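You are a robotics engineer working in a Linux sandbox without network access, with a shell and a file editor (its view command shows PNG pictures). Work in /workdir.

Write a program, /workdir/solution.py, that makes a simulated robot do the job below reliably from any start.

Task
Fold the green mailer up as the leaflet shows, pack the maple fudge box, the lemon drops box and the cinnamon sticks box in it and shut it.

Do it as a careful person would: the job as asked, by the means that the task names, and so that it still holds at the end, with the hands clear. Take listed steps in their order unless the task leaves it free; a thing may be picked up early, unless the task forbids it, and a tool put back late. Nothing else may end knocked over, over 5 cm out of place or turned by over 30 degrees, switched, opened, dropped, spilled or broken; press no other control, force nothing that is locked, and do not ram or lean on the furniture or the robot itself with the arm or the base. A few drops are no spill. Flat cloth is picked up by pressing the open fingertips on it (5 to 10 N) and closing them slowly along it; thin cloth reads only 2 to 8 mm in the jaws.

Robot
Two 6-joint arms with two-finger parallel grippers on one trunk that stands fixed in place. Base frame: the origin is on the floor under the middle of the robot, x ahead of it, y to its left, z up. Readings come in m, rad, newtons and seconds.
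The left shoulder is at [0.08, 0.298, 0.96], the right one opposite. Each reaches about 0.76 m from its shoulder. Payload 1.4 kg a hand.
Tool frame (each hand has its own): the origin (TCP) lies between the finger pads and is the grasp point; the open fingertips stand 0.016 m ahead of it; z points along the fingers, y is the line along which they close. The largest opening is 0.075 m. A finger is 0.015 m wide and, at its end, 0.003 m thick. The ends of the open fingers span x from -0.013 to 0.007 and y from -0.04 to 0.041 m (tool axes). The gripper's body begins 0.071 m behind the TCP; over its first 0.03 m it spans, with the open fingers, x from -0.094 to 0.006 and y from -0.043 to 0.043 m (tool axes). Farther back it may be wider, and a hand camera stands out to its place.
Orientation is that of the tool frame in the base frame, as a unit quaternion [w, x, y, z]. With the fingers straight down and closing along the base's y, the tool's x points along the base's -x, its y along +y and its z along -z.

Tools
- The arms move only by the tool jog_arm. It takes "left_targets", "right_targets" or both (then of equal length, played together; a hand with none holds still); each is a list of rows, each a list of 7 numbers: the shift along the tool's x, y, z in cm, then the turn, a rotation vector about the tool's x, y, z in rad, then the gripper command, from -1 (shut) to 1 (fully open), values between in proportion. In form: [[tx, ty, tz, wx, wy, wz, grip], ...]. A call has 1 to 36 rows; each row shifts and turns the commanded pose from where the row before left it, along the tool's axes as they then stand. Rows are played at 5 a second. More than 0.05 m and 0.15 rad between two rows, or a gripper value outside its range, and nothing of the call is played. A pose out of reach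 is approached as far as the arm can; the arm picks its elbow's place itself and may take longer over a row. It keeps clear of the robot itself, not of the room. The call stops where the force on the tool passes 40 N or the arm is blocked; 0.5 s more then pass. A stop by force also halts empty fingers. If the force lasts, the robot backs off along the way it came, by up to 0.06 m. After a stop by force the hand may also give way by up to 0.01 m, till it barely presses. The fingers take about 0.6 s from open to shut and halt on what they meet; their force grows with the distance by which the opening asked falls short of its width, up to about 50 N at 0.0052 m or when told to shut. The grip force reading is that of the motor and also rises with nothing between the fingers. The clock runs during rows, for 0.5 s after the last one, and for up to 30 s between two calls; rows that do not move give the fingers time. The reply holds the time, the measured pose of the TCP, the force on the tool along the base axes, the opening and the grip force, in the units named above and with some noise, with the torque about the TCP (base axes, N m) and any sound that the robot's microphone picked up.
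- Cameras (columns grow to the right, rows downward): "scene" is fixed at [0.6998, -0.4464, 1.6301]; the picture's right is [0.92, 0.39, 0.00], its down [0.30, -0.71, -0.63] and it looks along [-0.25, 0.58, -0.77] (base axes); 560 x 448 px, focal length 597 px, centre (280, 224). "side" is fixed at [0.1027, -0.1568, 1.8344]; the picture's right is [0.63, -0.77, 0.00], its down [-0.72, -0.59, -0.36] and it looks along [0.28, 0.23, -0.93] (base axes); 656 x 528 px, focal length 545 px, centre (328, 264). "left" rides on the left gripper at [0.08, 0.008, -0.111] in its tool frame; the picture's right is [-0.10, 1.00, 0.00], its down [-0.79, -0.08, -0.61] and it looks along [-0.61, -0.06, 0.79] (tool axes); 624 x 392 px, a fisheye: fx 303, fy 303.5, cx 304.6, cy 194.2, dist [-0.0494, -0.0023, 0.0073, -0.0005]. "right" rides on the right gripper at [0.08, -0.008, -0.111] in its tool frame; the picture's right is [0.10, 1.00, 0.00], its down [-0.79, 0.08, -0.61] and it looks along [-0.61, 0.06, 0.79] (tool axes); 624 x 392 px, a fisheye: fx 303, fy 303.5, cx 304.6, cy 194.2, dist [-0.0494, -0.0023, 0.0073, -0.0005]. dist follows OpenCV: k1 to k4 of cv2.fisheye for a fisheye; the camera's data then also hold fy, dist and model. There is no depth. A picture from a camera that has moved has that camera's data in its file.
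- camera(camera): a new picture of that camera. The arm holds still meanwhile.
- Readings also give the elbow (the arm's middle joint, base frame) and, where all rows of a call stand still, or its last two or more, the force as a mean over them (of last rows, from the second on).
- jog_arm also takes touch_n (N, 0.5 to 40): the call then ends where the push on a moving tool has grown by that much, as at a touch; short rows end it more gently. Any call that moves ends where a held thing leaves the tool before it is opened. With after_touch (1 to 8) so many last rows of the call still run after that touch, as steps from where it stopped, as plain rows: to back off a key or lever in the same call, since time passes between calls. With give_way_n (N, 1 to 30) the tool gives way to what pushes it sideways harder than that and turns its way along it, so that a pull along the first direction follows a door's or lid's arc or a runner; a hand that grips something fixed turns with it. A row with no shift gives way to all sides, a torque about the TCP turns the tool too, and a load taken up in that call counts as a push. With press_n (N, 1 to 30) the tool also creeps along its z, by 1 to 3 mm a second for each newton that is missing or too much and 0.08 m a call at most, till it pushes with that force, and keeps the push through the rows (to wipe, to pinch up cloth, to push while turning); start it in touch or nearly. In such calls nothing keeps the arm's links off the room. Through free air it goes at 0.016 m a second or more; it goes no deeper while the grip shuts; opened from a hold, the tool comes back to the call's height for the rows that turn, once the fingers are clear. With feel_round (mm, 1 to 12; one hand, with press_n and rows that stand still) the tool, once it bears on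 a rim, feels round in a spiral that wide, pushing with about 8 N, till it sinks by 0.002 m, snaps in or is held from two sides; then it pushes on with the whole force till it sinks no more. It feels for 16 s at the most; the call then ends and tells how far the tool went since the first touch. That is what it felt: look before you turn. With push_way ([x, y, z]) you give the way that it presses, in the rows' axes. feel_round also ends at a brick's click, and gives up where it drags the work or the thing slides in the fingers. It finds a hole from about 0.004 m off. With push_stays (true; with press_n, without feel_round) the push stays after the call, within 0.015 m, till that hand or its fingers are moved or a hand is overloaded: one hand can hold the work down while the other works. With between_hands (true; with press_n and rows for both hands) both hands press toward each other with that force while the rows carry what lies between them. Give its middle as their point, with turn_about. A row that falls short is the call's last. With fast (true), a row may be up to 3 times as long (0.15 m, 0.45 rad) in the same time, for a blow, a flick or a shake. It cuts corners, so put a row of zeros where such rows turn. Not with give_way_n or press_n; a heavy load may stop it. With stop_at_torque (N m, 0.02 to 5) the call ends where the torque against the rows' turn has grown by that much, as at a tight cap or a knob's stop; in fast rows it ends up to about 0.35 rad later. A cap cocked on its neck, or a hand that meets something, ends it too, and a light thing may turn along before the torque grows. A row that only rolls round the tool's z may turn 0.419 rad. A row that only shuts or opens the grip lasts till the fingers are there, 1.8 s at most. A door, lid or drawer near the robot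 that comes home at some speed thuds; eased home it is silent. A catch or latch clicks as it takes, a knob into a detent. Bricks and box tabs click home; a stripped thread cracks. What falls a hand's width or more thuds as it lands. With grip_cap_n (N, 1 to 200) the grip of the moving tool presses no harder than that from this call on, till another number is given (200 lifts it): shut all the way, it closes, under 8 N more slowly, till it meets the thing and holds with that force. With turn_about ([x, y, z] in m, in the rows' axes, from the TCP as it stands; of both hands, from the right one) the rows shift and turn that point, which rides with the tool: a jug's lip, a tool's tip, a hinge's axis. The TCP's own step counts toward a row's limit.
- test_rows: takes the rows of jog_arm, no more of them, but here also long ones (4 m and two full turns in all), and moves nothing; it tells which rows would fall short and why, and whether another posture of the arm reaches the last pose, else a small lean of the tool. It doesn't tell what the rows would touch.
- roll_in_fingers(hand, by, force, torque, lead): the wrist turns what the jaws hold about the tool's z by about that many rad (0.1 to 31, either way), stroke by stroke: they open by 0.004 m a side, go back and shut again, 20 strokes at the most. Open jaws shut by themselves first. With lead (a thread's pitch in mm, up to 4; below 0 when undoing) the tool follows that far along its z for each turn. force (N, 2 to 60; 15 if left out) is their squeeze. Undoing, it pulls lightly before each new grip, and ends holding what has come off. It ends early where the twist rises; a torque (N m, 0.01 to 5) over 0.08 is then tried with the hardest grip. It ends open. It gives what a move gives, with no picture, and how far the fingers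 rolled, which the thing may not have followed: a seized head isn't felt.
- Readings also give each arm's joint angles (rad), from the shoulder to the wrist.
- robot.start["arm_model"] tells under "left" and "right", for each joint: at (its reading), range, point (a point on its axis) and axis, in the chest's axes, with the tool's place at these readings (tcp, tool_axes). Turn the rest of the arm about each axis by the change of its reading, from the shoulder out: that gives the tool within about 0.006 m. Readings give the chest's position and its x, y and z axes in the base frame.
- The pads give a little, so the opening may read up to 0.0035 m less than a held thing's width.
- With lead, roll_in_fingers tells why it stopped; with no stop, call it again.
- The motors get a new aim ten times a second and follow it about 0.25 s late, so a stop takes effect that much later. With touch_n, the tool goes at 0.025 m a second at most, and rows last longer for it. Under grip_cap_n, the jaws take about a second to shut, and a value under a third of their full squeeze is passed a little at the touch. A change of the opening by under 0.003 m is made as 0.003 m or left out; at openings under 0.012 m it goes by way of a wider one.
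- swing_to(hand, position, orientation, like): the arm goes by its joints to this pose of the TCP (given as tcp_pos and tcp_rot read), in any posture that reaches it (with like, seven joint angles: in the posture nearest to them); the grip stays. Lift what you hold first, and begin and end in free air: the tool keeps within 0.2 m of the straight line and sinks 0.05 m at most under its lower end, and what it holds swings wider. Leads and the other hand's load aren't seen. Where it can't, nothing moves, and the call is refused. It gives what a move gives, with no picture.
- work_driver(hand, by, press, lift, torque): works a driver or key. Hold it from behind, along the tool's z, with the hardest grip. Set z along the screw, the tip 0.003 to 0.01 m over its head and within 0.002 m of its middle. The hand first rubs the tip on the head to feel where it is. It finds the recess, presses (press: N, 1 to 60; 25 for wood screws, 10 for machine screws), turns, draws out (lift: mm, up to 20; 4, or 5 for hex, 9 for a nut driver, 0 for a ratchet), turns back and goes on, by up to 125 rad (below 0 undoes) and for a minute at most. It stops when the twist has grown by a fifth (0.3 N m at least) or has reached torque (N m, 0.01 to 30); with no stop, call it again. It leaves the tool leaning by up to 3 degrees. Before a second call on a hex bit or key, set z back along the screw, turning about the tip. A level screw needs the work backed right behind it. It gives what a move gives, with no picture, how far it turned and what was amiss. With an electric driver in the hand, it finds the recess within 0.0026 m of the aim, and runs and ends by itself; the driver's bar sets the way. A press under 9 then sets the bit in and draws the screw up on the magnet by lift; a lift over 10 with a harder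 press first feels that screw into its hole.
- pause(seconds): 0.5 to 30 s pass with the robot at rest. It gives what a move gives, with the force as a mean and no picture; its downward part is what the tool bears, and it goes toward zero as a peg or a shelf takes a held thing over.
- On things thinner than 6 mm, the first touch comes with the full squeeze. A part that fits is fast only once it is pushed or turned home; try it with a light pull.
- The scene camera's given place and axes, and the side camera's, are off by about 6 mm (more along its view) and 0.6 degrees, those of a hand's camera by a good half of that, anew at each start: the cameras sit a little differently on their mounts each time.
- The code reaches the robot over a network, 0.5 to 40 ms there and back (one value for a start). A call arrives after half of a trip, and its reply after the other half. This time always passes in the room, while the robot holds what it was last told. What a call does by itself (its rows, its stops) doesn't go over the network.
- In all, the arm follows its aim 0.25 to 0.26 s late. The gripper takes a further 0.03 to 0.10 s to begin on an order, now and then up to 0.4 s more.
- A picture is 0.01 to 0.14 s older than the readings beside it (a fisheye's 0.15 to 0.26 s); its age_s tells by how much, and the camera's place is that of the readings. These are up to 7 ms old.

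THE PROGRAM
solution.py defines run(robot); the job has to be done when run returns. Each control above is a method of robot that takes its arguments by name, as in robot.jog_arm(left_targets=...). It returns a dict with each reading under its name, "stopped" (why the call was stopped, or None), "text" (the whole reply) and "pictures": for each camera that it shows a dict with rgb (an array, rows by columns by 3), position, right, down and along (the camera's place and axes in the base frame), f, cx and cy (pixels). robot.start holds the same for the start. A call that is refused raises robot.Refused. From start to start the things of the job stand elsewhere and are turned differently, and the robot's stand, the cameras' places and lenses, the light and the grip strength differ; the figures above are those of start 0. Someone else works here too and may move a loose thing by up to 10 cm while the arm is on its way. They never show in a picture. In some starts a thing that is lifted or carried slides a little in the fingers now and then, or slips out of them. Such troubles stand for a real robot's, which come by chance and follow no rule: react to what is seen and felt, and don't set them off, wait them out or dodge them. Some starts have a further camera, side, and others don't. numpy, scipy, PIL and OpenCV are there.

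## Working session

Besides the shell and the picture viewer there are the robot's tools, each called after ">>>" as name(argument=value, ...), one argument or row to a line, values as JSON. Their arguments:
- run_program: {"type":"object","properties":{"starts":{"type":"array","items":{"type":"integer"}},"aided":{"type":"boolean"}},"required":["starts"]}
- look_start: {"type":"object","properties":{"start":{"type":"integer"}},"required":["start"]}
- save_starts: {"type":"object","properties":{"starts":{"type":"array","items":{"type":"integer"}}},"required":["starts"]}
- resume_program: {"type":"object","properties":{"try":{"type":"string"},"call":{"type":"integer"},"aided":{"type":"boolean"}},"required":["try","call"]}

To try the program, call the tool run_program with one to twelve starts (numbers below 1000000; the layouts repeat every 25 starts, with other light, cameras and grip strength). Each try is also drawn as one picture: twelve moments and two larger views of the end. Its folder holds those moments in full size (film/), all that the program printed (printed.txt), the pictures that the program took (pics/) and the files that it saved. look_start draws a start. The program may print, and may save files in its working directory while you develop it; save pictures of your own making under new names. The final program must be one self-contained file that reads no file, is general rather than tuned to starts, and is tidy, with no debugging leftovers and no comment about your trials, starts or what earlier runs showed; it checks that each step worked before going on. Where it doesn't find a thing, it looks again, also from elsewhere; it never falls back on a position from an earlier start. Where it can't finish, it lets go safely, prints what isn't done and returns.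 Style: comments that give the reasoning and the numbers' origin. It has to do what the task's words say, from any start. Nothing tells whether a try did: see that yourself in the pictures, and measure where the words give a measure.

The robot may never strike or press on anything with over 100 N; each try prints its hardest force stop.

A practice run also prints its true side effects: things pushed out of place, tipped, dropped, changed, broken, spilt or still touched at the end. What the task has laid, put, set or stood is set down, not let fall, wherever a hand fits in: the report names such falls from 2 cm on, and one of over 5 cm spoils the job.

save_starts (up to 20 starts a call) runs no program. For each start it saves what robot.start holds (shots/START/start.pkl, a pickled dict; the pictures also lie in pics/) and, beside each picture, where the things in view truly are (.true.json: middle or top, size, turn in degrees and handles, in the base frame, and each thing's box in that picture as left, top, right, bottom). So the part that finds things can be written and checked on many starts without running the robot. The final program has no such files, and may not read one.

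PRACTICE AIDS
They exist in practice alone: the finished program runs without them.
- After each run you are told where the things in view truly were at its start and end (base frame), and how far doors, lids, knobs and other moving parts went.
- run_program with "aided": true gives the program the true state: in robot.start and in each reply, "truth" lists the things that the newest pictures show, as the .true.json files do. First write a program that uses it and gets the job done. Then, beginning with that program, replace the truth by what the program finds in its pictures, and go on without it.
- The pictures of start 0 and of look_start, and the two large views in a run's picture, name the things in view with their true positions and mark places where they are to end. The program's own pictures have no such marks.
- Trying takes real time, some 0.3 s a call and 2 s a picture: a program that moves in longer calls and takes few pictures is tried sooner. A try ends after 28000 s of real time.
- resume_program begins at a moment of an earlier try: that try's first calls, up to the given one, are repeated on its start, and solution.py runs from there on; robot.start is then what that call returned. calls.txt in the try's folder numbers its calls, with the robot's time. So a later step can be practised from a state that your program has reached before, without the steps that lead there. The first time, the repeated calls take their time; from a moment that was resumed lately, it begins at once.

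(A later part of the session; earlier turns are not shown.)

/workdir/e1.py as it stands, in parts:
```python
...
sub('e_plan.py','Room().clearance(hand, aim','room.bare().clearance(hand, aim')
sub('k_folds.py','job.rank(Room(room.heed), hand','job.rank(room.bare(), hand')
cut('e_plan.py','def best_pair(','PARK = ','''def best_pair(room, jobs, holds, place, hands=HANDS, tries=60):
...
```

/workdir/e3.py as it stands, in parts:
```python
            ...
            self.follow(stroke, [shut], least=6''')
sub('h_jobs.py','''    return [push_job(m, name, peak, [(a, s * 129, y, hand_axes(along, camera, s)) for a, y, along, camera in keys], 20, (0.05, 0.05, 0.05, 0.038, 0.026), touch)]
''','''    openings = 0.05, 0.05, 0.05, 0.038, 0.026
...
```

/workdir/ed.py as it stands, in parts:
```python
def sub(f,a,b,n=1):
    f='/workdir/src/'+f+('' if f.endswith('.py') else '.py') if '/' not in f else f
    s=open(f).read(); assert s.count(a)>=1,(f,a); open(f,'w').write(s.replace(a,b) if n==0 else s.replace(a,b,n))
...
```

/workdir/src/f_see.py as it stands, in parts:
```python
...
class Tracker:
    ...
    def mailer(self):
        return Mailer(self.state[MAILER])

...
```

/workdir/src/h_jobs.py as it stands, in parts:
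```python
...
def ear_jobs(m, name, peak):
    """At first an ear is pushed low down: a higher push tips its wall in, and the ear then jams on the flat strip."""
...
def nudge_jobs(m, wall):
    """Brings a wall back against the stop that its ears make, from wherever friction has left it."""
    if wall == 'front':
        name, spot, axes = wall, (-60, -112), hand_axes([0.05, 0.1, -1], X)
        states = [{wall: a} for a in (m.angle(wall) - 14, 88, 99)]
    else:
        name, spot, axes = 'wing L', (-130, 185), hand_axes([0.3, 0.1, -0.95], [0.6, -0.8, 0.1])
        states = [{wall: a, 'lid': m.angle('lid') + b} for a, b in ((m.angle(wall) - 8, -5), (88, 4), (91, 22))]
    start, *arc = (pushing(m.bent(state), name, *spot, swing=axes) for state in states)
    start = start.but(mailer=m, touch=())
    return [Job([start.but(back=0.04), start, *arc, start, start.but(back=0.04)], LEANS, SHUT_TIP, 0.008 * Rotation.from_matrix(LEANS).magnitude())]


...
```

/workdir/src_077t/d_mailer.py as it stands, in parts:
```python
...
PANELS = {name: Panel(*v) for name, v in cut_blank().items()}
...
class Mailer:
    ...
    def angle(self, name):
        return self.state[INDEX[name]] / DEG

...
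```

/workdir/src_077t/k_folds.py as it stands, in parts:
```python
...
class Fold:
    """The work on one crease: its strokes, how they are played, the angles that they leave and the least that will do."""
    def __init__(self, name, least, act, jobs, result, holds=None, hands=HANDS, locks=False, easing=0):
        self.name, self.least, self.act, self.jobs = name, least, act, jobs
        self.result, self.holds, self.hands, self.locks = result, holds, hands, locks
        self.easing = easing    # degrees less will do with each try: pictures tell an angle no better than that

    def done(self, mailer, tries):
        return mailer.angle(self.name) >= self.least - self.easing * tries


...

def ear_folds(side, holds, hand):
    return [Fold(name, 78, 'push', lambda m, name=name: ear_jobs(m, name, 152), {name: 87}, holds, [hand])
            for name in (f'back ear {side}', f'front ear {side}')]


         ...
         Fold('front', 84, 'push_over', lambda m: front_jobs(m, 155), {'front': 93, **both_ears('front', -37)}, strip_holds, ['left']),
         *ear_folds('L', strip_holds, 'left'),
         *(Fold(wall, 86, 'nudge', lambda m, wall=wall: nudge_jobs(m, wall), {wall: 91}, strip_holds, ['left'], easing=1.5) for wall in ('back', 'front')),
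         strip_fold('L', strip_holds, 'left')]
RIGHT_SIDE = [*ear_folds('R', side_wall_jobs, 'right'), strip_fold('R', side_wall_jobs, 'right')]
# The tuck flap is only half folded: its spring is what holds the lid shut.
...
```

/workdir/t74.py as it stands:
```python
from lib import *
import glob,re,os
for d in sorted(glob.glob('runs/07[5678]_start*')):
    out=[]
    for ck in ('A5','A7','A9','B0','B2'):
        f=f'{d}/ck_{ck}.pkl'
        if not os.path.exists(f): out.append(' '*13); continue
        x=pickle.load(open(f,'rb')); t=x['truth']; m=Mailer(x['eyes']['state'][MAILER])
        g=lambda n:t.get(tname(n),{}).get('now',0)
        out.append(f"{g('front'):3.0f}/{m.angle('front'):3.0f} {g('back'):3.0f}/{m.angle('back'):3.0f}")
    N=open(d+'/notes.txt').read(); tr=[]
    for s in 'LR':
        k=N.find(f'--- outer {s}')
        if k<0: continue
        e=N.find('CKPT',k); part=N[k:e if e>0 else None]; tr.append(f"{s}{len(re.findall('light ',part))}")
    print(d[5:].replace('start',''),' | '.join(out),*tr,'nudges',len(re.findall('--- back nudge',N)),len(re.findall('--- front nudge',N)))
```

```bash
cd /workdir && sed -i "s|^    out=\[\]|    out=[]\n    if not os.path.exists(d+'/notes.txt'): continue|; s/07\[5678\]/07[34678]/" t74.py && OMP_NUM_THREADS=1 python t74.py; grep -h "front ear L push" -A400 runs/078_start101/notes.txt | grep -v " arc: .*[0-9]\] *$" | head -70 | cut -c1-170 | grep -v "look "
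```

```text
073_77  96/ 96  84/ 84 |  82/ 84  74/ 77 |  92/ 90  94/ 93 |  89/ 89  88/ 87 |  91/ 89  88/ 88 L0 R0 nudges 3 1
073_79  94/ 94  90/ 90 |  78/ 78  82/ 82 |  92/ 92  92/ 92 |  89/ 89  90/ 90 |  89/ 89  90/ 90 L0 R0 nudges 1 1
073_81  91/ 91  88/ 87 |  75/ 75  74/ 74 |  91/ 91  89/ 89 |  88/ 88  88/ 87 |  89/ 88  88/ 88 L0 R0 nudges 1 1
073_84  94/ 93  91/ 92 |  80/ 80  79/ 79 |  92/ 92  92/ 92 |  88/ 88  88/ 88 |  89/ 89  88/ 88 L0 R0 nudges 1 1
073_85  96/ 95  89/ 89 |  81/ 81  75/ 75 |  92/ 92  90/ 90 |  90/ 90  88/ 88 |  90/ 90  88/ 88 L0 R0 nudges 1 1
073_86  90/ 90  90/ 90 |  74/ 74  81/ 81 |  90/ 90  92/ 92 |  90/ 89  88/ 88 |  90/ 90  88/ 88 L0 R0 nudges 1 1
073_87  94/ 94  91/ 91 |  80/ 80  76/ 75 |  92/ 92  92/ 92 |  88/ 88  88/ 88 |  91/ 91  88/ 88 L0 R0 nudges 1 1
073_88  93/ 93  92/ 92 |  78/ 78  77/ 78 |  92/ 92  92/ 93 |  88/ 89  89/ 88 |  90/ 90  89/ 89 L0 R0 nudges 1 1
073_89  95/ 95  91/ 91 |  81/ 80  75/ 75 |  92/ 92  91/ 92 |  89/ 88  88/ 87 |  90/ 90  88/ 88 L0 R0 nudges 1 1
073_91  95/ 95  89/ 88 |  80/ 80  76/ 75 |  92/ 92  90/ 89 |  90/ 90  88/ 87 |  90/ 90  88/ 88 L0 R0 nudges 1 1
073_93  93/ 93  89/ 89 |  79/ 79  74/ 74 |  92/ 92  90/ 90 |  89/ 89  88/ 88 |  89/ 89  88/ 88 L0 R0 nudges 1 1
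073_94  96/ 96  85/ 85 |  79/ 79  75/ 75 |  92/ 92  91/ 91 |  89/ 88  88/ 88 |  90/ 91  88/ 88 L0 R0 nudges 1 1
074_79               |               |               |               |  89/ 89  90/ 90 R0 nudges 0 0
076_62  96/ 95  91/ 90 |  83/ 83  78/ 77 |  92/ 92  91/ 91 |  90/ 90  90/ 89 |  90/ 89  90/ 89 L0 R0 nudges 1 1
076_75  94/ 94  88/ 87 |  79/ 79  78/ 77 |  92/ 92  91/ 91 |  90/ 90  88/ 88 |  90/ 90  88/ 88 L0 R0 nudges 1 1
076_78  95/ 96  89/ 89 |  81/ 81  76/ 76 |  92/ 92  90/ 90 |  89/ 88  88/ 88 |  89/ 90  88/ 88 L0 R0 nudges 1 1
076_83  92/ 92  85/ 91 |  78/ 78  71/ 72 |  92/ 92  86/ 87 |  88/ 88  88/ 88 |  91/ 90  88/ 88 L0 R0 nudges 1 1
076_90  90/ 90  89/ 90 |  77/ 77  81/ 80 |  90/ 90  90/ 91 |  90/ 89  88/ 88 |  90/ 91  88/ 88 L0 R0 nudges 1 1
076_92  96/ 95  86/ 87 |  82/ 82  72/ 72 |  92/ 92  88/ 87 |  90/ 90  88/ 88 |  90/ 90  88/ 88 L0 R0 nudges 1 1
076_95  94/ 94  91/ 91 |  79/ 79  76/ 75 |  92/ 93  92/ 91 |  89/ 88  88/ 87 |  90/ 90  88/ 88 L0 R0 nudges 1 1
076_96  95/ 95  89/ 88 |  82/ 82  74/ 74 |  92/ 92  90/ 90 |  90/ 90  88/ 87 |  90/ 90  88/ 88 L0 R0 nudges 1 1
076_97  93/ 93  91/ 91 |  78/101  75/ 75 |  78/102  92/ 91 |  88/ 89  88/ 89 |  90/ 90  88/ 88 L0 R0 nudges 1 0
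076_98  93/ 93  89/ 90 |  80/ 80  75/ 75 |  92/ 92  91/ 91 |  89/ 89  88/ 88 |  90/ 90  88/ 88 L0 R0 nudges 1 1
076_99  93/ 93  89/ 89 |  79/ 79  80/ 80 |  92/ 92  91/ 91 |  90/ 90  88/ 88 |  90/ 90  88/ 88 L0 R0 nudges 1 1
077_60  95/ 95  90/ 90 |  81/ 81  81/ 81 |  92/ 92  91/ 91 |  90/ 89  88/ 88 |  90/ 90  88/ 88 L0 R0 nudges 1 1
077_62  95/ 96  89/ 89 |  82/ 82  74/ 74 |  92/ 92  91/ 90 |  89/ 88  88/ 87 |  91/ 90  88/ 87 L0 R0 nudges 1 1
077_67  92/ 92  91/ 91 |  78/ 78  76/ 75 |  92/ 92  92/ 91 |  90/ 90  88/ 87 |  90/ 89  88/ 88 L0 R0 nudges 1 1
077_77  95/ 95  86/ 86 |  81/ 81  79/ 79 |  92/ 92  92/ 92 |  89/ 89  88/ 88 |  91/ 89  88/ 88 L0 R0 nudges 1 1
077_79  93/ 93  90/ 91 |  77/ 77  77/ 77 |  92/ 92  90/ 90 |  88/ 88  88/ 88 |  89/ 89  88/ 88 L0 R0 nudges 1 1
077_83  93/ 93  91/ 92 |  79/ 78  78/ 78 |  92/ 92  92/ 93 |  89/ 89  90/ 90 |  89/ 88  90/ 90 L0 R0 nudges 1 1
077_84  95/ 95  91/ 91 |  82/ 81  81/ 81 |  92/ 92  92/ 92 |  90/ 90  88/ 88 |  90/ 90  88/ 89 L0 R0 nudges 1 1
077_86  92/ 92  90/ 90 |  75/ 75  79/ 78 |  92/ 92  90/ 90 |  89/ 88  88/ 88 |  89/ 89  88/ 88 L0 R0 nudges 1 1
077_88  93/ 93  91/ 91 |  77/ 76  75/ 76 |  92/ 92  91/ 92 |  89/ 89  88/ 87 |  89/ 89  88/ 88 L0 R0 nudges 1 1
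077_94  94/ 94  91/ 92 |  80/ 80  78/ 79 |  92/ 92  92/ 92 |  88/ 88  88/ 87 |  89/ 89  88/ 88 L0 R0 nudges 1 1
077_96  94/ 94  90/ 90 |  82/ 82  80/ 80 |  92/ 92  92/ 92 |  90/ 90  88/ 88 |  90/ 90  88/ 88 L0 R0 nudges 1 1
077_97  94/ 93  88/ 88 |  79/ 79  80/ 80 |  92/ 93  90/ 90 |  89/ 89  88/ 87 |  89/ 90  88/ 88 L0 R0 nudges 1 1
078_100  95/ 96  91/ 90 |  82/ 82  76/ 76 |  92/ 92  91/ 90 |  88/ 88  88/ 87 |  91/ 92  88/ 88 L1 R2 nudges 1 1
078_101  95/ 95  89/ 90 |  81/ 81  75/ 75 |  92/ 92  90/ 90 |  89/ 89  88/ 89 |  90/ 90  88/ 88 L4 R2 nudges 1 1
078_102               |               |               |               |               nudges 0 0
078_103  96/ 95  90/ 89 |  81/ 81  78/ 78 |  92/ 92  90/ 90 |  89/ 89  88/ 88 |  91/ 91  88/ 88 L1 R1 nudges 1 1
078_104  93/ 93  92/ 91 |  77/ 93  76/ 76 |  79/ 94  92/ 92 |               |               L72 nudges 3 0
078_105  96/ 96  88/ 88 |  83/ 83  76/ 75 |  92/ 92  89/ 89 |  89/ 89  88/ 88 |  90/ 90  88/ 88 L1 R1 nudges 1 1
078_106  93/ 93  90/ 89 |  80/ 80  78/ 78 |  92/ 92  91/ 91 |  90/ 90  89/ 88 |  90/ 90  89/ 89 L1 R1 nudges 1 1
078_107  93/ 93  89/ 90 |  79/ 79  80/ 80 |  92/ 92  91/ 92 |  89/ 89  90/ 90 |  90/ 89  90/ 90 L1 R1 nudges 1 1
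078_108  92/ 92  91/ 91 |  77/ 77  77/ 77 |  92/ 92  92/ 92 |  89/ 89  88/ 88 |  89/ 89  88/ 88 L1 R1 nudges 1 1
078_109               |               |               |               |               nudges 0 0
078_110  93/ 93  88/ 88 |  79/ 79  77/ 76 |  92/ 92  92/ 92 |  90/ 90  88/ 87 |  90/ 90  88/ 88 L1 R3 nudges 1 1
078_111  93/ 93  92/ 92 |  79/ 79  76/ 75 |  92/ 92  88/ 88 |  89/ 88  88/ 88 |  89/ 89  88/ 88 L1 R2 nudges 1 1
--- front ear L push left 1
  553 peak3: off [0 1 -1] F [-1 5 -2] Ft [0 -4 -2] front=81 feL=143 moved [-6 -2 1]
   560 see0 516/558 ['front ear L 85'] [3 -5 -1] innerR:6>-0 | feL=84
CKPT A7 call 560 clock 821.0 wall 1116
--- back nudge left 12
  574 nudged: off [0 0 2] F [2 0 1] Ft [1 -8 -4]  moved [-6 -2 1]
   579 see0 474/519 ['back 90'] [3 -6 -1] innerR:6>-0 | back~90 lid=-31 wingL=1
CKPT A8 call 579 clock 845.6 wall 1150
--- front nudge left 10
  588 nudged: off [-1 -5 0] F [3 2 0] Ft [-4 -6 -4]  moved [-6 -3 1]
   593 see0 415/487 ['front 92'] [3 -6 -1] innerR:5>-0 | 
CKPT A9 call 593 clock 862.4 wall 1174
--- outer L roll_strip left 7
table 0.0029
  649 shut: off [3 2 4] w 15.2 F [0 3 2] Ft [-4 -6 -3] topL=75 innerL=95 moved [-6 -4 1]
  651 rock: off [-4 1 9] w 13.3 F [-5 -2 7] topL=68 innerL=112 moved [-6 -4 1]
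  652 shut: off [-1 0 5] w 8.6 F [2 4 -1] topL=60 innerL=120 TILT2 moved [-6 -4 1]
  654 light True g 33.6: off [-1 1 5] w 9.0 F [-4 1 0] topL=68 innerL=112 moved [-6 -4 1]
  lag left 60 [-0.02 0.16 0.09 -0.25 -0.04 0.04]
Stopped: stopped in row 1 (left hand): the force on the tool passed its limit a
  661 down21 clicks 0 g 36.8: off [0 1 1] w 9.4 F [-3 0 4] topL=77 innerL=103 moved [-6 -4 1]
  664 rock: off [-2 -6 0] w 14.0 F [-5 -2 6] topL=76 innerL=105 moved [-6 -4 1]
  665 shut: off [-1 -7 -2] w 8.6 F [1 4 -2] topL=64 innerL=116 TILT2 moved [-6 -4 1]
  667 light False g 27.5: off [0 -6 -1] w 8.6 F [-2 2 -1] topL=70 innerL=110 TILT2 moved [-6 -4 1]
  675 down27 clicks 0 g 30.3: off [-2 -8 -14] w 9.4 F [-5 -5 34] Ft [2 4 -19] topL=74 innerL=106 moved [-6 -4 1]
  678 rock: off [-2 -6 2] w 14.4 F [-5 -5 8]  moved [-6 -4 1]
  679 shut: off [0 -4 0] w 8.6 F [2 5 -1] topL=62 innerL=118 TILT2 moved [-6 -3 1]
  681 light True g 26.8: off [0 -4 0] w 8.6 F [-1 1 0] topL=70 innerL=110 TILT3 moved [-6 -4 1]
  689 down27 clicks 0 g 30.3: off [-1 -9 -14] w 9.4 F [-5 -5 33] Ft [3 2 -17] topL=75 innerL=105 moved [-6 -4 1]
  692 rock: off [-2 -5 2] w 14.4 F [-6 -4 8]  moved [-6 -3 1]
  693 shut: off [0 -3 0] w 8.6 F [3 6 -2] topL=70 innerL=110 outerR=-2 innerR=8 TILT3 moved [-6 -3 1]
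  695 light False g 19.0: off [-1 -4 0] w 9.0 F [-3 2 0] topL=68 innerL=112 outerR=0 topR=-5 innerR=5 moved [-6 -3 1]
  KEY 699 heard click, click
  699 down18 clicks 2 g 23.1: off [-1 -8 -4] w 9.7 F [-3 -5 30] Ft [1 0 -15] topL=80 innerL=101 moved [-6 -3 1]
   706 see0 458/547 ['outer L 89'] [3 -7 -1]  | back~88 lid~-33
CKPT Ar call 706 clock 985.7 wall 1351
CKPT B call 707 clock 989.1 wall 1354
relocate []
CKPT B0 call 707 clock 989.1 wall 1362
  719 hold: off [1 0 0] w 8.6 F [0 1 10] Ft [2 -5 4] topR~-2 innerR~11 moved [-7 -3 0]
--- back ear R push right 1
  749 peak3: off [2 3 0] w 25.4 F [3 -3 2] Ft [0 0 3] beR=144 moved [-7 0 2]
   756 see0 282/334 ['back ear R 88'] [2 -7 -1]  | beR=86
CKPT B1 call 756 clock 1054.1 wall 1443
--- front ear R push right 4
  791 peak6: off [2 1 -1] F [3 -3 0] Ft [2 -4 2] feR=154 moved [-8 0 2]
   798 see0 503/568 ['front ear R 94'] [2 -7 -1]  | feR=93
CKPT B2 call 798 clock 1099.1 wall 1513
--- outer R roll_strip right 4
table -0.0024
  855 shut: off [1 2 0] w 9.0 F [-2 3 4] topR=70 innerR=110 moved [-5 0 1]
  857 light True g 10.9: off [4 0 -8] w 9.4 F [5 -5 0]  TILT2 moved [-3 -1 1]
  865 down27 clicks 0 g 14.1: off [4 -1 -18] w 10.1 F [6 -3 16] Ft [-29 29 -2] topR=79 innerR=102 moved [-3 -1 1]
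  KEY 867 heard click, click
  868 rock: off [-1 -9 -5] w 10.1 F [8 -4 4] topL=83 innerL=98 outerR=90 TILT5 moved [-4 0 1]
  869 shut: off [4 -6 -14] w 8.6 F [-9 8 -2]  TILT3 moved [-4 1 2]
  871 light False g 29.6: off [1 -5 -10] w 9.0 F [10 -9 -1] topR=77 innerR=103 TILT2 moved [-4 1 2]
  871 down6 clicks 2 g 29.6: off [1 -5 -10] w 9.0 F [10 -9 -1]  TILT2 moved [-4 1 2]
   878 see0 404/451 ['outer R 91'] [1 -6 0]  | lid~-39
CKPT Br call 878 clock 1186.8 wall 1655
CKPT C call 881 clock 1190.9 wall 1659
   locate maple fudge 0.03 0.16
```

```bash
cd /workdir && python - <<'E'
from ed import *
sub('k_folds.py',"""        self.easing = easing    # degrees less will do with each try: pictures tell an angle no better than that

    def done(self, mailer, tries):
        return mailer.angle(self.name) >= self.least - self.easing * tries
""","""        self.easing = easing    # where pictures hardly tell the angle, the stroke is made once for certain, and so much less will do with each try

    def done(self, mailer, tries):
        return bool(tries or not self.easing) and mailer.angle(self.name) >= self.least - self.easing * tries
""")
sub('k_folds.py',"""def ear_folds(side, holds, hand):
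    return [Fold(name, 78, 'push', lambda m, name=name: ear_jobs(m, name, 152), {name: 87}, holds, [hand])
            for name in (f'back ear {side}', f'front ear {side}')]
""","""def ear_folds(side, holds, hand, leaning):
    \"\"\"The push on an ear leaves its wall leaning at some angle.\"\"\"
    return [Fold(name, 78, 'push', lambda m, name=name: ear_jobs(m, name, 152), {name: 87, PANELS[name].parent: leaning}, holds, [hand])
            for name in (f'back ear {side}', f'front ear {side}')]
""")
sub('k_folds.py',"*ear_folds('L', strip_holds, 'left'),","*ear_folds('L', strip_holds, 'left', 78),")
sub('k_folds.py',"*ear_folds('R', side_wall_jobs, 'right'),","*ear_folds('R', side_wall_jobs, 'right', 89),")
sub('h_jobs.py',"(m.angle(wall) - 14, 88, 99)","(min(m.angle(wall), 84) - 14, 88, 99)")
E
grep -n "\.done(\|\.result" src/*.py; sh nn.sh 78:102 F zz 150 | cut -c1-210 | grep -v " arc: \|look \|rolled: \|touch: \|^press\|^felt" | head -90
```

```text
src/k_folds.py:9:        self.result, self.holds, self.hands, self.locks = result, holds, hands, locks
src/k_folds.py:128:        shape = shape.bent(fold.result)
src/n_job.py:72:            if fold.done(self.mailer, tries) and not loose:
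src/n_job.py:83:                result, loose = fold.result, fold.locks
src/n_job.py:94:            if fold.done(self.mailer, tries) and not loose:    # what a fold does to the other creases is surer than a poor view of them
src/n_job.py:96:                self.eyes.expect(*((fold.result, 1) if fold.locks else (others, 4)))
CKPT F call 34 clock 63.8 wall 73
relocate [(['right', 'left'], 0.31, 0.198, 7, False)]
  41 hold: off [3 3 1] w 70.0 F [-1 0 8]  moved [13 1 -1]
  48 hold: off [0 0 0] w 69.9 F [2 1 9]  moved [12 0 -1]
  49 slid: off [3 0 2] w 70.0 F [-11 -8 9]  moved [66 12 19]
  49 slid: off [3 5 1] w 70.2 F [-7 2 8]  moved [66 12 19]
  50 slid: off [-1 2 1] w 70.0 F [7 3 12]  moved [66 12 19]
  50 slid: off [0 6 0] w 69.7 F [4 9 10]  moved [66 12 19]
  51 slid: off [0 -1 0] w 70.0 F [-4 -1 9]  moved [67 12 20]
  51 slid: off [-1 3 1] w 70.0 F [2 9 8]  moved [67 12 20]
   57 see0 424/440 [] [-12 6 1]  | 
CKPT F0 call 57 clock 99.9 wall 130
relocate [(['right', 'left'], 0.306, 0.196, 12, False)]
  65 hold: off [-4 3 -1] w 70.0 F [1 2 10]  moved [12 -5 -1]
  73 hold: off [-1 -2 0] w 69.9 F [2 3 11]  moved [12 -6 -1]
  74 slid: off [2 0 -1] w 70.2 F [-9 -5 8]  moved [22 -9 7]
  74 slid: off [-6 0 1] w 69.7 F [5 2 7]  moved [22 -9 7]
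  75 slid: off [-2 1 -1] w 70.0 F [1 -2 10]  moved [22 -9 7]
  75 slid: off [26 7 5] rot [2 -5 0] w 70.0 F [-3 0 1]  moved [22 -9 7]
left hand   row 2 (row 2: the arm would meet the robot's body; short by 0.009 m and 0.017 rad)
  77 slid: off [-2 -2 -1] w 70.0 F [-6 -4 7]  moved [22 -9 8]
  77 slid: off [-16 -4 1] w 69.9 F [-2 0 0]  moved [22 -9 8]
   83 see0 411/420 [] [-12 6 1]  | 
--- front pinch_ear left 5
  KEY 97 every row is in reach 
  100 shut: off [1 -1 -4] w 69.0 F [-1 1 22] Ft [-9 2 1]  moved [12 -8 -1]
   111 see0 322/345 ['front 24'] [-11 5 1]  | front=24
CKPT F1 call 111 clock 179.2 wall 243
relocate [(['left'], 0.317, 0.184, 3, False)]
  121 hold: off [-1 0 2] w 69.5 F [1 -2 8] Ft [-10 -2 8]  moved [11 -6 -1]
  122 slid: off [5 -3 2] w 69.7 F [-6 2 5] Ft [-10 -1 7]  moved [24 -13 0]
  123 slid: off [-2 2 1] w 69.9 F [5 -5 7] Ft [-10 -1 7]  moved [20 -12 0]
   128 see0 453/484 [] [-12 7 1]  | 
--- front raise_front left 2
  KEY 144 every row is in reach 
  147 shut: off [2 -1 -2] w 62.6 F [-4 0 20] Ft [-7 -1 3]  moved [11 -10 -1]
  160 faces: off [4 -5 0] w 2.6 F [2 -5 9] Ft [-6 -1 3] front=87 moved [12 -13 -2]
  162 over: off [3 -3 5] w 8.8 F [0 -3 15] Ft [-5 -4 4] front=120 back=2 TILT2 moved [11 -9 -2]
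   169 see0 570/593 ['front 68'] [-12 6 1]  | front=68 back=-0
CKPT F2 call 169 clock 266.9 wall 367
--- inner R pinch left 12
  KEY 185 every row is in reach 
  188 shut: off [8 1 -5] w 62.7 F [-5 0 19] Ft [-20 1 -1]  moved [14 -7 -1]
   199 see0 481/498 ['inner R 20'] [-12 6 1]  | innerR=20
CKPT Fr call 199 clock 310.0 wall 423
CKPT A call 199 clock 310.0 wall 423
DARING True
relocate [(['left'], 0.297, 0.132, -62, np.True_), (['left'], 0.278, 0.232, -94, np.True_)]
  217 hold: off [-1 1 0] w 2.4 F [2 -2 4] Ft [-7 0 2]  moved [12 -7 -1]
  222 lifted: off [2 -1 0] w 2.4 F [-2 0 -1] Ft [-3 -2 3] front=64 outerL=2 TILT10 moved [22 -10 0]
  223 slid: off [-1 2 -6] w 2.4 F [4 1 -1] Ft [-2 -4 4]  TILT8 moved [-9 -73 -65]
  227 lowered: off [4 0 1] w 2.4 F [-1 0 2] Ft [-3 -7 8] front=72 outerR=2 topR=4 innerR=30 TILT5 moved [-14 -69 -64]
   234 see0 375/543 NO [] [-15 8 0] beL:1>-3 outerR:1>6 innerR:26>21 | front=68 topR=1 innerR=26 TILT3
   239 see1 374/560 NO [] [-14 8 0] beL:1>-3 outerR:1>7 innerR:26>21 |  TILT3
   244 see2 387/566 NO [] [-13 8 0] outerR:1>7 innerR:26>21 |  TILT3
   249 see3 387/549 NO [] [-14 8 0] beL:1>-4 outerR:1>7 |  TILT3
While looking: the mailer is not to be recognised.
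   254 see0 336/462 [] [-12 7 0] wingL:1>-5 |  TILT3
  267 hold: off [0 0 0] w 2.4 F [1 0 1] Ft [-3 -5 5] front=92 feR=-1 TILT3 moved [10 6 0]
  268 lifted: off [-3 -1 1] w 2.4 F [6 0 0] Ft [-3 -6 4] front=85 outerR=0 TILT11 moved [16 6 -1]
  269 slid: off [0 1 -1] w 2.4 F [3 2 0] Ft [2 -10 6]  TILT11 moved [-78 32 -32]
  273 lowered: off [0 3 -1] w 2.4 F [-2 1 0] Ft [4 -10 11] front=89 beL=2 TILT2 moved [-85 40 -31]
   280 see0 546/619 [] [-12 6 1]  | front=69 outerL=-0
CKPT A0 call 280 clock 480.2 wall 734
--- inner L pinch left 12
  KEY 292 every row is in reach 
  295 shut: off [-1 -1 -1] w 69.4 F [0 1 21] Ft [4 -5 -1]  moved [4 12 -1]
   306 see0 457/498 ['inner L 23'] [-13 6 1]  | topL=-2 innerL=24
CKPT A1 call 306 clock 519.6 wall 783
relocate [(['left'], 0.273, 0.245, -99, False)]
  318 hold: off [1 1 -1] w 2.4 F [-1 -3 2] Ft [3 -3 6] front=91 moved [4 16 -1]
  319 slid: off [-1 8 0] w 2.4 F [1 4 -1] Ft [4 -3 6]  moved [3 4 -8]
  320 slid: off [-1 3 0] w 2.4 F [0 5 -2] Ft [4 -3 6]  moved [2 -2 -9]
   327 see0 626/701 [] [-13 6 1]  | front=69
relocate [(['left'], 0.324, 0.095, -46, np.True_), (['left'], 0.317, 0.152, 2, np.True_)]
  338 hold: off [-2 2 -1] w 2.4 F [1 -5 3] Ft [3 -5 9] front=92 moved [2 16 0]
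  339 lifted: off [-1 2 1] w 2.4 F [1 0 -4] Ft [3 -6 8] front=84 TILT10 moved [11 14 -1]
  340 slid: off [-1 2 3] w 2.4 F [-7 0 -1] Ft [-1 -3 5] back=2 TILT10 moved [151 74 55]
  344 lowered: off [0 0 16] w 2.4 F [-3 1 13] Ft [-10 -3 -8] front=91 back=-1 outerL=3 outerR=3 TILT6 moved [153 73 56]
   351 see0 192/500 NO [] [-27 14 -1]  | front=69 outerL=1 TILT6
   356 see1 190/484 NO [] [-27 14 -1]  | topL=1 TILT6
   361 see2 215/499 NO [] [-28 14 -1]  |  TILT6
   366 see3 217/499 NO [] [-27 14 -1]  |  TILT6
While looking: the mailer is not to be recognised.
   371 see0 142/443 NO [] [-28 13 0] wingL:2>-5 |  TILT6
   376 see1 219/530 NO [] [-28 13 -1]  |  TILT6
   381 see2 246/560 NO [] [-28 13 -1]  |  TILT6
   386 see3 195/501 NO [] [-27 14 -1]  |  TILT6
While moving the mailer: the mailer is not to be recognised.
   390 see0 211/501 NO [] [-27 14 -1]  |  TILT6
```

View /workdir/runs/078_start102/film.png

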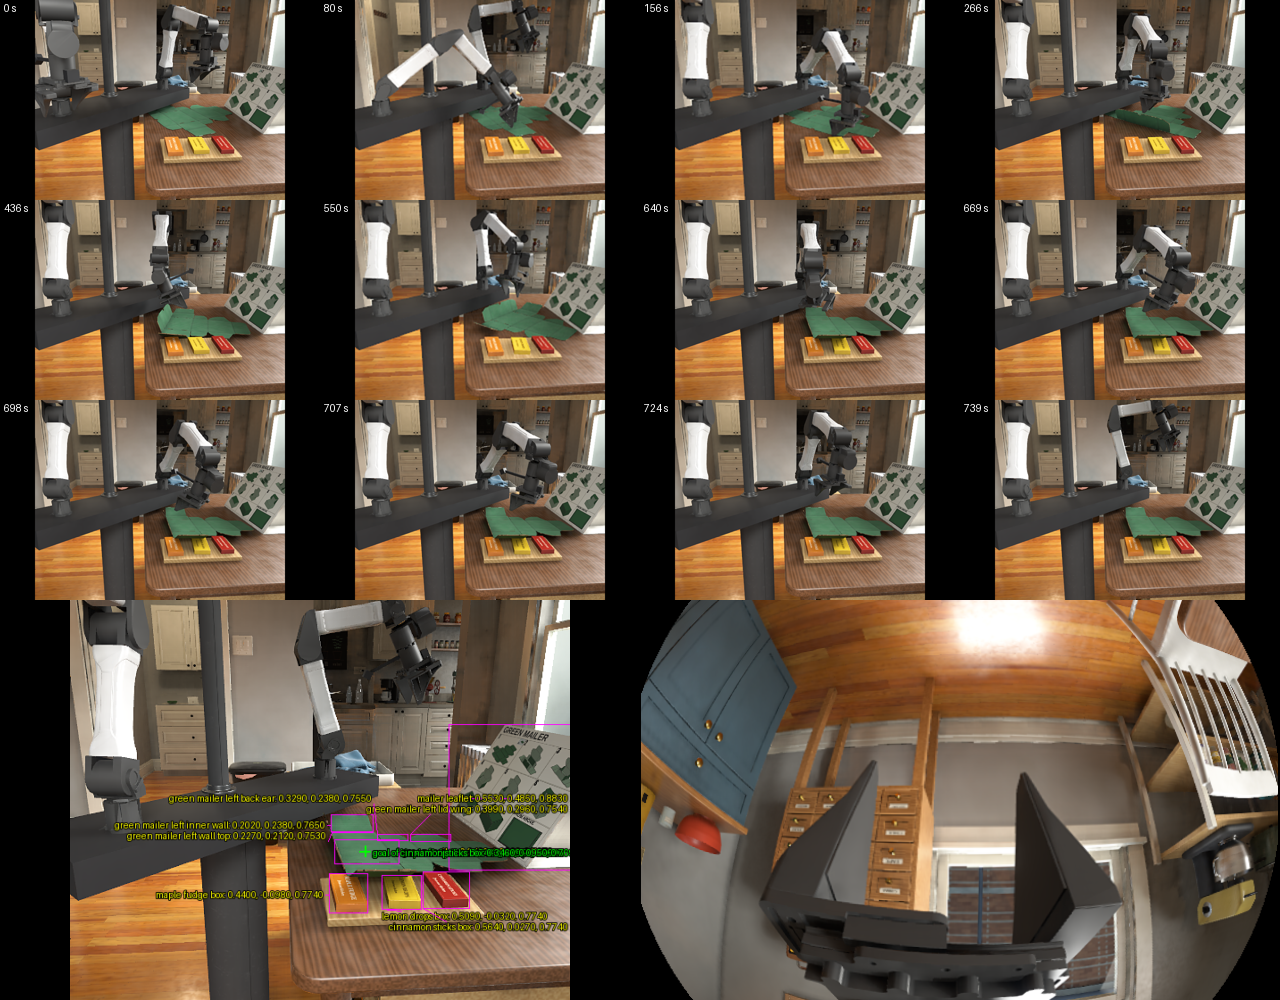

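```bash
cd /workdir && for d in $(ls -d runs/*_start{2,27,52,77,102} 2>/dev/null); do [ -f $d/notes.txt ] && echo $d $(grep -E "^relocate|DARING|^CKPT (A|B|C|D) |^While|^The END|FAILED" $d/notes.txt | sed -E "s/np.True_/T/g; s/False/F/g; s/ call.*//; s/relocate //; s/'//g" | tr '\n' ' ' | cut -c1-900); done | tail -5; sed -n 95,215p src/k_folds.py
```

```text
runs/071_start52 [([right, left], 0.308, 0.198, 8)] [([left], 0.304, 0.188, -2)] [([left], 0.306, 0.188, -1)] CKPT A FAILED there is no place at which the inner L can be folded
runs/072_start52 CKPT A FAILED there is no place at which the inner L can be folded
runs/073_start77 [([right, left], 0.31, 0.197, 8, F)] [([right, left], 0.317, 0.185, 4, F)] [([left], 0.319, 0.19, 0, F)] CKPT A [([right], 0.305, 0.134, -59, T), ([left], 0.281, 0.224, -91, T), ([left], 0.282, 0.244, -95, T)] While looking: the mailer is not to be recognised. While moving the mailer: the mailer is not where it was. [([left], 0.278, 0.261, -102, F)] [([left], 0.274, 0.251, -97, F)] [([left], 0.336, 0.131, -108, F)] While folding the back: the mailer is not where it was. [([left], 0.328, 0.251, -70, F)] While folding the back: the mailer is not where it was. CKPT B [([left], 0.319, 0.226, -84, F)] CKPT C [([left], 0.278, 0.15, -105, F)] CKPT D [([left], 0.315, 0.131, -96, F)] The END
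runs/077_start77 [([right, left], 0.309, 0.197, 8, F)] [([right, left], 0.32, 0.202, 5, F)] [([left], 0.319, 0.192, 0, F)] CKPT A [([right], 0.306, 0.132, -58, T), ([left], 0.281, 0.222, -91, T), ([left], 0.273, 0.252, -96, T)] While looking: the mailer is not to be recognised. While moving the mailer: the mailer is not where it was. [([left], 0.278, 0.261, -102, F)] [([left], 0.275, 0.252, -97, F)] [([left], 0.324, 0.138, -101, F)] [([left], 0.313, 0.257, -78, F)] CKPT B [([left], 0.331, 0.236, -84, F)] CKPT C [([left], 0.246, 0.126, -104, F)] CKPT D [([left], 0.307, 0.145, -96, F)] The END
runs/078_start102 [([right, left], 0.31, 0.198, 7, F)] [([right, left], 0.306, 0.196, 12, F)] [([left], 0.317, 0.184, 3, F)] CKPT A DARING True [([left], 0.297, 0.132, -62, T), ([left], 0.278, 0.232, -94, T)] While looking: the mailer is not to be recognised. [([left], 0.273, 0.245, -99, F)] [([left], 0.324, 0.095, -46, T), ([left], 0.317, 0.152, 2, T)] While looking: the mailer is not to be recognised. While moving the mailer: the mailer is not to be recognised. While looking: the mailer is not to be recognised. While folding the back: the mailer is not to be recognised. While looking: the mailer is not to be recognised. FAILED the mailer is not to be recognised
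        a, b = np.repeat(nodes, len(steps)), np.ravel_multi_index((cells + half).reshape(-1, 3).T, 2 * half + 1, mode='clip')
        length = 0.01 * np.linalg.norm(self.cells[a] - self.cells[b], axis=1)
        graph = csr_matrix(((length * (toll[a] + toll[b]) / 2)[free[b]], (a[free[b]], b[free[b]])), (len(gap),) * 2)
        self.cost, self.before = dijkstra(graph, indices=self.start, return_predecessors=True)
        self.restful = np.isfinite(self.cost) & (level > min(0.004, level[self.start] - 0.001))

    def ends(self, strides):
        """Some of the places at which the mailer may stand, and what it costs to go there, as metres of spare room."""
        ends = np.flatnonzero(self.restful & np.all(self.cells % strides == 0, 1))
        return self.places[ends], 0.01 * self.cost[ends] + 0.002 * (ends != self.start)

    def to(self, place):
        nodes = [np.abs(self.places - place).sum(1).argmin()]
        while nodes[-1] != self.start:
            nodes.append(self.before[nodes[-1]])
        way = self.places[nodes[::-1]]
        for _ in range(3):    # rounds off the grid's corners
            way[1:-1] += (way[:-2] + way[2:] - 2 * way[1:-1]) / 4
        return way


def top_rank(room, jobs, hand, places):
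    return np.max([job.rank(room, hand, places, care=0.6).max(1, initial=-1) for job in jobs], 0)


def folding_places(room, mailer, ways, folds):
    """Places at which all these folds can be made, each with its cost, the roomiest first."""
    places, cost = ways.ends(2 if ways.cells[:, 2].any() else 1)
    if mailer.flat():    # the walls are folded with the lid away from the robot, so it had better turn that way at once
        cost += 0.01 * np.abs(places[:, 2] + np.pi / 2)
    shape, tasks = mailer.placed(), []
    for fold in folds:
        tasks.append((fold.jobs(shape), fold.holds and fold.holds(shape), fold.hands))
        shape = shape.bent(fold.result)
    for jobs, _, hands in sorted(tasks, key=lambda task: sum(job.spare.size * len(job.steps) for job in task[0])):
        score = np.max([top_rank(room, jobs, hand, places) for hand in hands], 0)
        places, cost = (a[score > -1] for a in (places, cost - score))
    for k in np.argsort(cost)[:40]:
        if all(best_pair(room, jobs, holds, places[k], hands, 60 if room.daring else 4)[1] for jobs, holds, hands in tasks if holds):
            yield cost[k], places[k]


def packing_places(room, mailer, ways, boxes):
    """Places at which the boxes still outside can be packed, with as few as can be put down on the way."""
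    places, cost = ways.ends([4, 4, 5])
    transfers = [Transfer(mailer, box, level) for level, box in enumerate(boxes) if not box.packed]
    found = []
    for place, price in zip(places[np.argsort(cost)], np.sort(cost)):
        if len(found) > 5 and price > min(total for total, _ in found):
            break
        for transfer in transfers[::-1]:
            price += transfer.price(room, mailer.placed(place))
            if price > 1:
                break
        else:
            found.append((price, place))
    for price, place in sorted(found, key=lambda pair: pair[0]):
        if all(transfer.plan(room, mailer.placed(place)) for transfer in transfers):
            yield price, place


def in_one_hand(room, jobs, way):
    """Grips that follow a way one after the other, each as far as it can."""
    ranks, legs, at = [(job, hand, job.rank(room, hand, way)) for job in jobs for hand in HANDS], [], 0
    while at < len(way) - 1:
        end, score, k, job, hand = max(((at + (worst > -1).sum(), worst[worst > -1].min(initial=1), k, job, hand) for job, hand, rank in ranks
                                        for k, worst in enumerate(np.minimum.accumulate(rank[at:]).T)), key=lambda found: found[:2])
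        if end < at + 2:
            return None
        legs.append(([Stroke(job, hand, k, score, way[at])], way[at + 1:end]))
        at = end - 1
    return legs


def in_both_hands(room, jobs, way):
    """Card that one hand presses on the table does not turn along with it; two hands far apart do turn it."""
    def best(job, hand, part, rest=None):
        rank = job.rank(room, hand, part[::-2], rest).min(0)
        return Stroke(job, hand, rank.argmax(), rank.max(), part[0])
    if np.ptp(way[:, 2]) < DEG:
        return in_one_hand(room, jobs, way)
    for count in sorted({len(way), min(len(way), 12), min(len(way), 6)})[::-1]:
        part, pairs = way[:count], []
        for first in (best(job, 'right', part) for job in jobs):
            if first.score > -1:
                rest = first.bulk(part[::3])
                for job in jobs:
                    lever = np.linalg.norm(job.steps[-1].point - first.steps[-1].point)
                    if lever > 0.18 and (second := best(job, 'left', part, rest)).score > -1:
                        pairs.append((min(first.score, second.score) + 0.01 * lever, [first, second]))
        if pairs:
            later = in_both_hands(room, jobs, way[count - 1:])
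            return None if later is None else [(max(pairs, key=lambda pair: pair[0])[1], part[1:]), *later]
    return None


def plan_slide(room, mailer, search, things, pressed):
    """The legs of the mailer's way to the best place that a search offers: the grips of each, the places that it passes, and whether it is tilted.

    Turning the blank with both hands, or tilting it, has to gain some room to be worth the trouble."""
    def offers(handles, turning, tilted, trouble):
        jobs = [job for job in handles(mailer.placed()) if len(job.kept)]
        ways = Ways(room, mailer, [] if pressed else jobs, turning, tilted)
        for cost, place in itertools.islice(search(room, mailer, ways, things), 12):
            yield cost + trouble, ways.to(place), jobs, tilted
    kinds = [(drag_jobs, False, False, 0), (drag_jobs, True, False, 0.008)] if pressed else [(handle_jobs, True, False, 0)]
    if not pressed and mailer.angle('back') < 30:
        kinds.append((front_wall_jobs, True, True, 0.01))
    for _, way, jobs, tilted in heapq.merge(*(offers(*kind) for kind in kinds), key=lambda offer: offer[0]):
        if len(way) == 1:
            return []
        legs = jobs and (in_both_hands if pressed else in_one_hand)(room, jobs, way)
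        if legs:
            return [(strokes, part, tilted and room.fits(mailer, part).min() < ROOMY) for strokes, part in legs]
    return None
```

```bash
cd /workdir && grep -n "class Room" -A112 src/e_plan.py
```

```text
43:class Room:
44-    """Everything but the mailer that an arm has to keep clear of."""
45-
46-    def __init__(self, heed, daring=0.0):
47-        self.heed, self.daring = heed, daring    # heed is called now and then during long searches
48-        self.blocks = {}    # things on the table: origin, axes, low corner, high corner
49-        self.edges = []    # of the table: a point, and the way onto the table
50-        self.cleared = None    # where the flat blank lay at first: nothing else stands there
51-
52-    def set_edges(self, edges):
53-        """Beside the table, there may be things that are somewhat higher than its top."""
54-        self.edges = edges
55-        for side, (point, way) in zip(SIDES, edges[1:]):
56-            self.blocks[side] = point - 0.025 * way, np.c_[way, np.cross(Z, way), Z], np.array([-0.5, -1, -0.5]), np.array([0, 1, 0.065])
57-
58-    def with_mailer(self, mailer):
59-        """The room with the folded-up tray and each panel of its lid as further blocks, as wide as a far-reaching hand strays."""
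60-        room = copy.copy(self)
61-        room.blocks = {**self.blocks, 'tray': (mailer.origin, mailer.axes, -TRAY * [1, 1, 0], TRAY)}
62-        for name in SUBTREE['lid']:
63-            (R, t), corners = mailer.frames[name], PANELS[name].corners
64-            room.blocks[name] = t, R, corners.min(0) - 0.013, corners.max(0) + 0.013
65-        return room
66-
67-    def bare(self):
68-        """The room with nothing but the robot in it."""
69-        return Room(self.heed, self.daring)
70-
71-    def without(self, name):
72-        room = copy.copy(self)
73-        room.blocks = {key: block for key, block in self.blocks.items() if key != name}
74-        return room
75-
76-    def free_spots(self, box):
77-        """Places on the table where a box can be put aside, the nearest to it first."""
78-        grid = np.array(list(itertools.product(np.arange(-0.21, 0.22, 0.03), np.arange(-0.12, 0.28, 0.03), [0])))
79-        spots = np.array([[x, y, yaw * DEG] for x, y, _ in to_room(self.cleared, grid) for yaw in range(-90, 90, 30)])
80-        points = to_room(spots[:, None], box.points + TABLE * Z)
81-        spots = spots[(self.gap(points).min(1) > 0.03) & (self.inland(points).min(1) > 0.02)]
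82-        return spots[np.argsort(np.linalg.norm(spots[:, :2] - box.place[:2], axis=1), kind='stable')]
83-
84-    def gap(self, points, guard=0.0, steep=1.0):
85-        self.heed()
86-        gaps = [box_gap(points, low, high) - guard for low, high in TRUNK] + [box_gap(points, *PLATE, steep=steep)]
87-        gaps += [box_gap(points, low, high, origin, axes, steep) for origin, axes, low, high in self.blocks.values()]
88-        return np.min(gaps, 0)
89-
90-    def least_gap(self, places, points, steep=1.0):
91-        """The least gap of some points of the mailer at each place; a tenth of them tell where all are needed."""
92-        gap = self.gap(to_room(places[:, None], points[::10]), 0, steep).min(-1, initial=1)
93-        near = (gap > -0.02) & (gap < 0.06)
94-        gap[near] = self.gap(to_room(places[near, None], points), 0, steep).min(-1, initial=1)
95-        return gap
96-
97-    def inland(self, points):
98-        """How far points lie from the table's edges."""
99-        return np.min([(points - point) @ way for point, way in self.edges] + [np.ones(points.shape[:-1])], 0)
100-
101-    def fits(self, mailer, places, tilted=False):
102-        """The mailer's gap to everything else at each place, or less where its floor is near the table's edge.
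103-
104-        Heights count fourfold: card that slides a little too low over a thing sweeps it along all the way."""
105-        rims = mailer.placed().rims()[::2]
106-        rims[:, 2] += tilted * np.maximum(0, (rims - [-0.2, -0.057, 0]) @ [TILT, -TILT / 2, 0])    # the left strip and the lid still drag
107-        return np.minimum(self.least_gap(places, rims, 4), 0.008 + self.inland(to_room(places[:, None], PANELS['floor'].corners)).min(-1))
108-
109-    def clearance(self, hand, q, opening, rest=None, mailer=None, place=np.zeros(3), guard=0.018, table=TABLE):
110-        """Spare room (m) of each joint vector. The mailer counts for the links only: hand_room has the hand.
111-
112-        A joint's room counts as it would on a lever of 0.12 m; 0.03 rad of it are kept for the readings' errors."""
113-        p, R, _, _ = forward(hand, q)
114-        centres, radii = arm_balls(hand, q)
115-        tips = hand_corners(p, R, opening)
116-        points, size = np.concatenate([centres, tips], -2), np.r_[radii + 0.004, np.zeros(tips.shape[-2])]
117-        gap = self.gap(points, guard - self.daring) - size
118-        gap[..., len(radii) - 2:len(radii)] = 1    # the upper arm stands on its mount
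119-        spare = [0.12 * (joint_room(q) - 0.03), (centres[..., 2] - radii).min(-1) - table - 0.004, gap.min(-1)]
120-        if rest is not None:
121-            gaps = cdist(points.reshape(-1, 3), rest[0]) - rest[1]
122-            spare.append((gaps.min(-1).reshape(gap.shape) - size).min(-1) - 0.018 + self.daring)
123-        if mailer is not None:
124-            links = slice(len(HAND_BALLS), None)
125-            local = (centres[:, links] - (place * [1, 1, 0])[..., None, :]) @ axes_of(place)
126-            spare.append((mailer.gap(local, PANELS) - radii[links]).min(-1) - 0.006)
127-        return np.min(spare, 0) + self.daring
128-
129-
130-def arm_bulk(hand, q, opening):
131-    """An arm as an obstacle for the other one."""
132-    centres, radii = arm_balls(hand, q)
133-    p, R, _, _ = forward(hand, q)
134-    fins = np.array([[x, s * (opening * 500 + y), z] for s in (1, -1)
135-                     for x, y, z in ((-2, 2, 8), (-6, 4, -10), (-8, 6, -30), (-30, 6, -30), (-8, 10, -55), (-45, 10, -55), (-80, 10, -60))])
136-    return np.vstack([centres, p + fins @ R.T / 1000]), np.r_[radii, [0.008, 0.012, 0.015, 0.015, 0.018, 0.018, 0.018] * 2]
137-
138-
139-def apart(a, b):
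140-    """The gap between two sets of balls."""
141-    return (cdist(a[0], b[0]) - a[1][:, None] - b[1]).min()
142-
143-
144-def spread(along, most, rolls=24, step=10):
145-    """Tool orientations whose fingers point within so many degrees of a direction."""
146-    first = tool_axes(along, np.cross(along, [0.6, 0.48, 0.64]))
147-    out = []
148-    for lean in np.arange(0, most + 1, step) * DEG:
149-        for way in np.linspace(0, 2 * np.pi, max(1, round(2 * np.pi * np.sin(lean) / (step * DEG))), endpoint=False):
150-            out.append(first @ turn(lean * np.array([np.cos(way), np.sin(way), 0])))
151-    spins = np.array([turn(2 * np.pi * k / rolls * Z) for k in range(rolls)])
152-    return (np.array(out)[:, None] @ spins).reshape(-1, 3, 3)
153-
154-
155-def family(close, leans, tilts, along=-Z):
```

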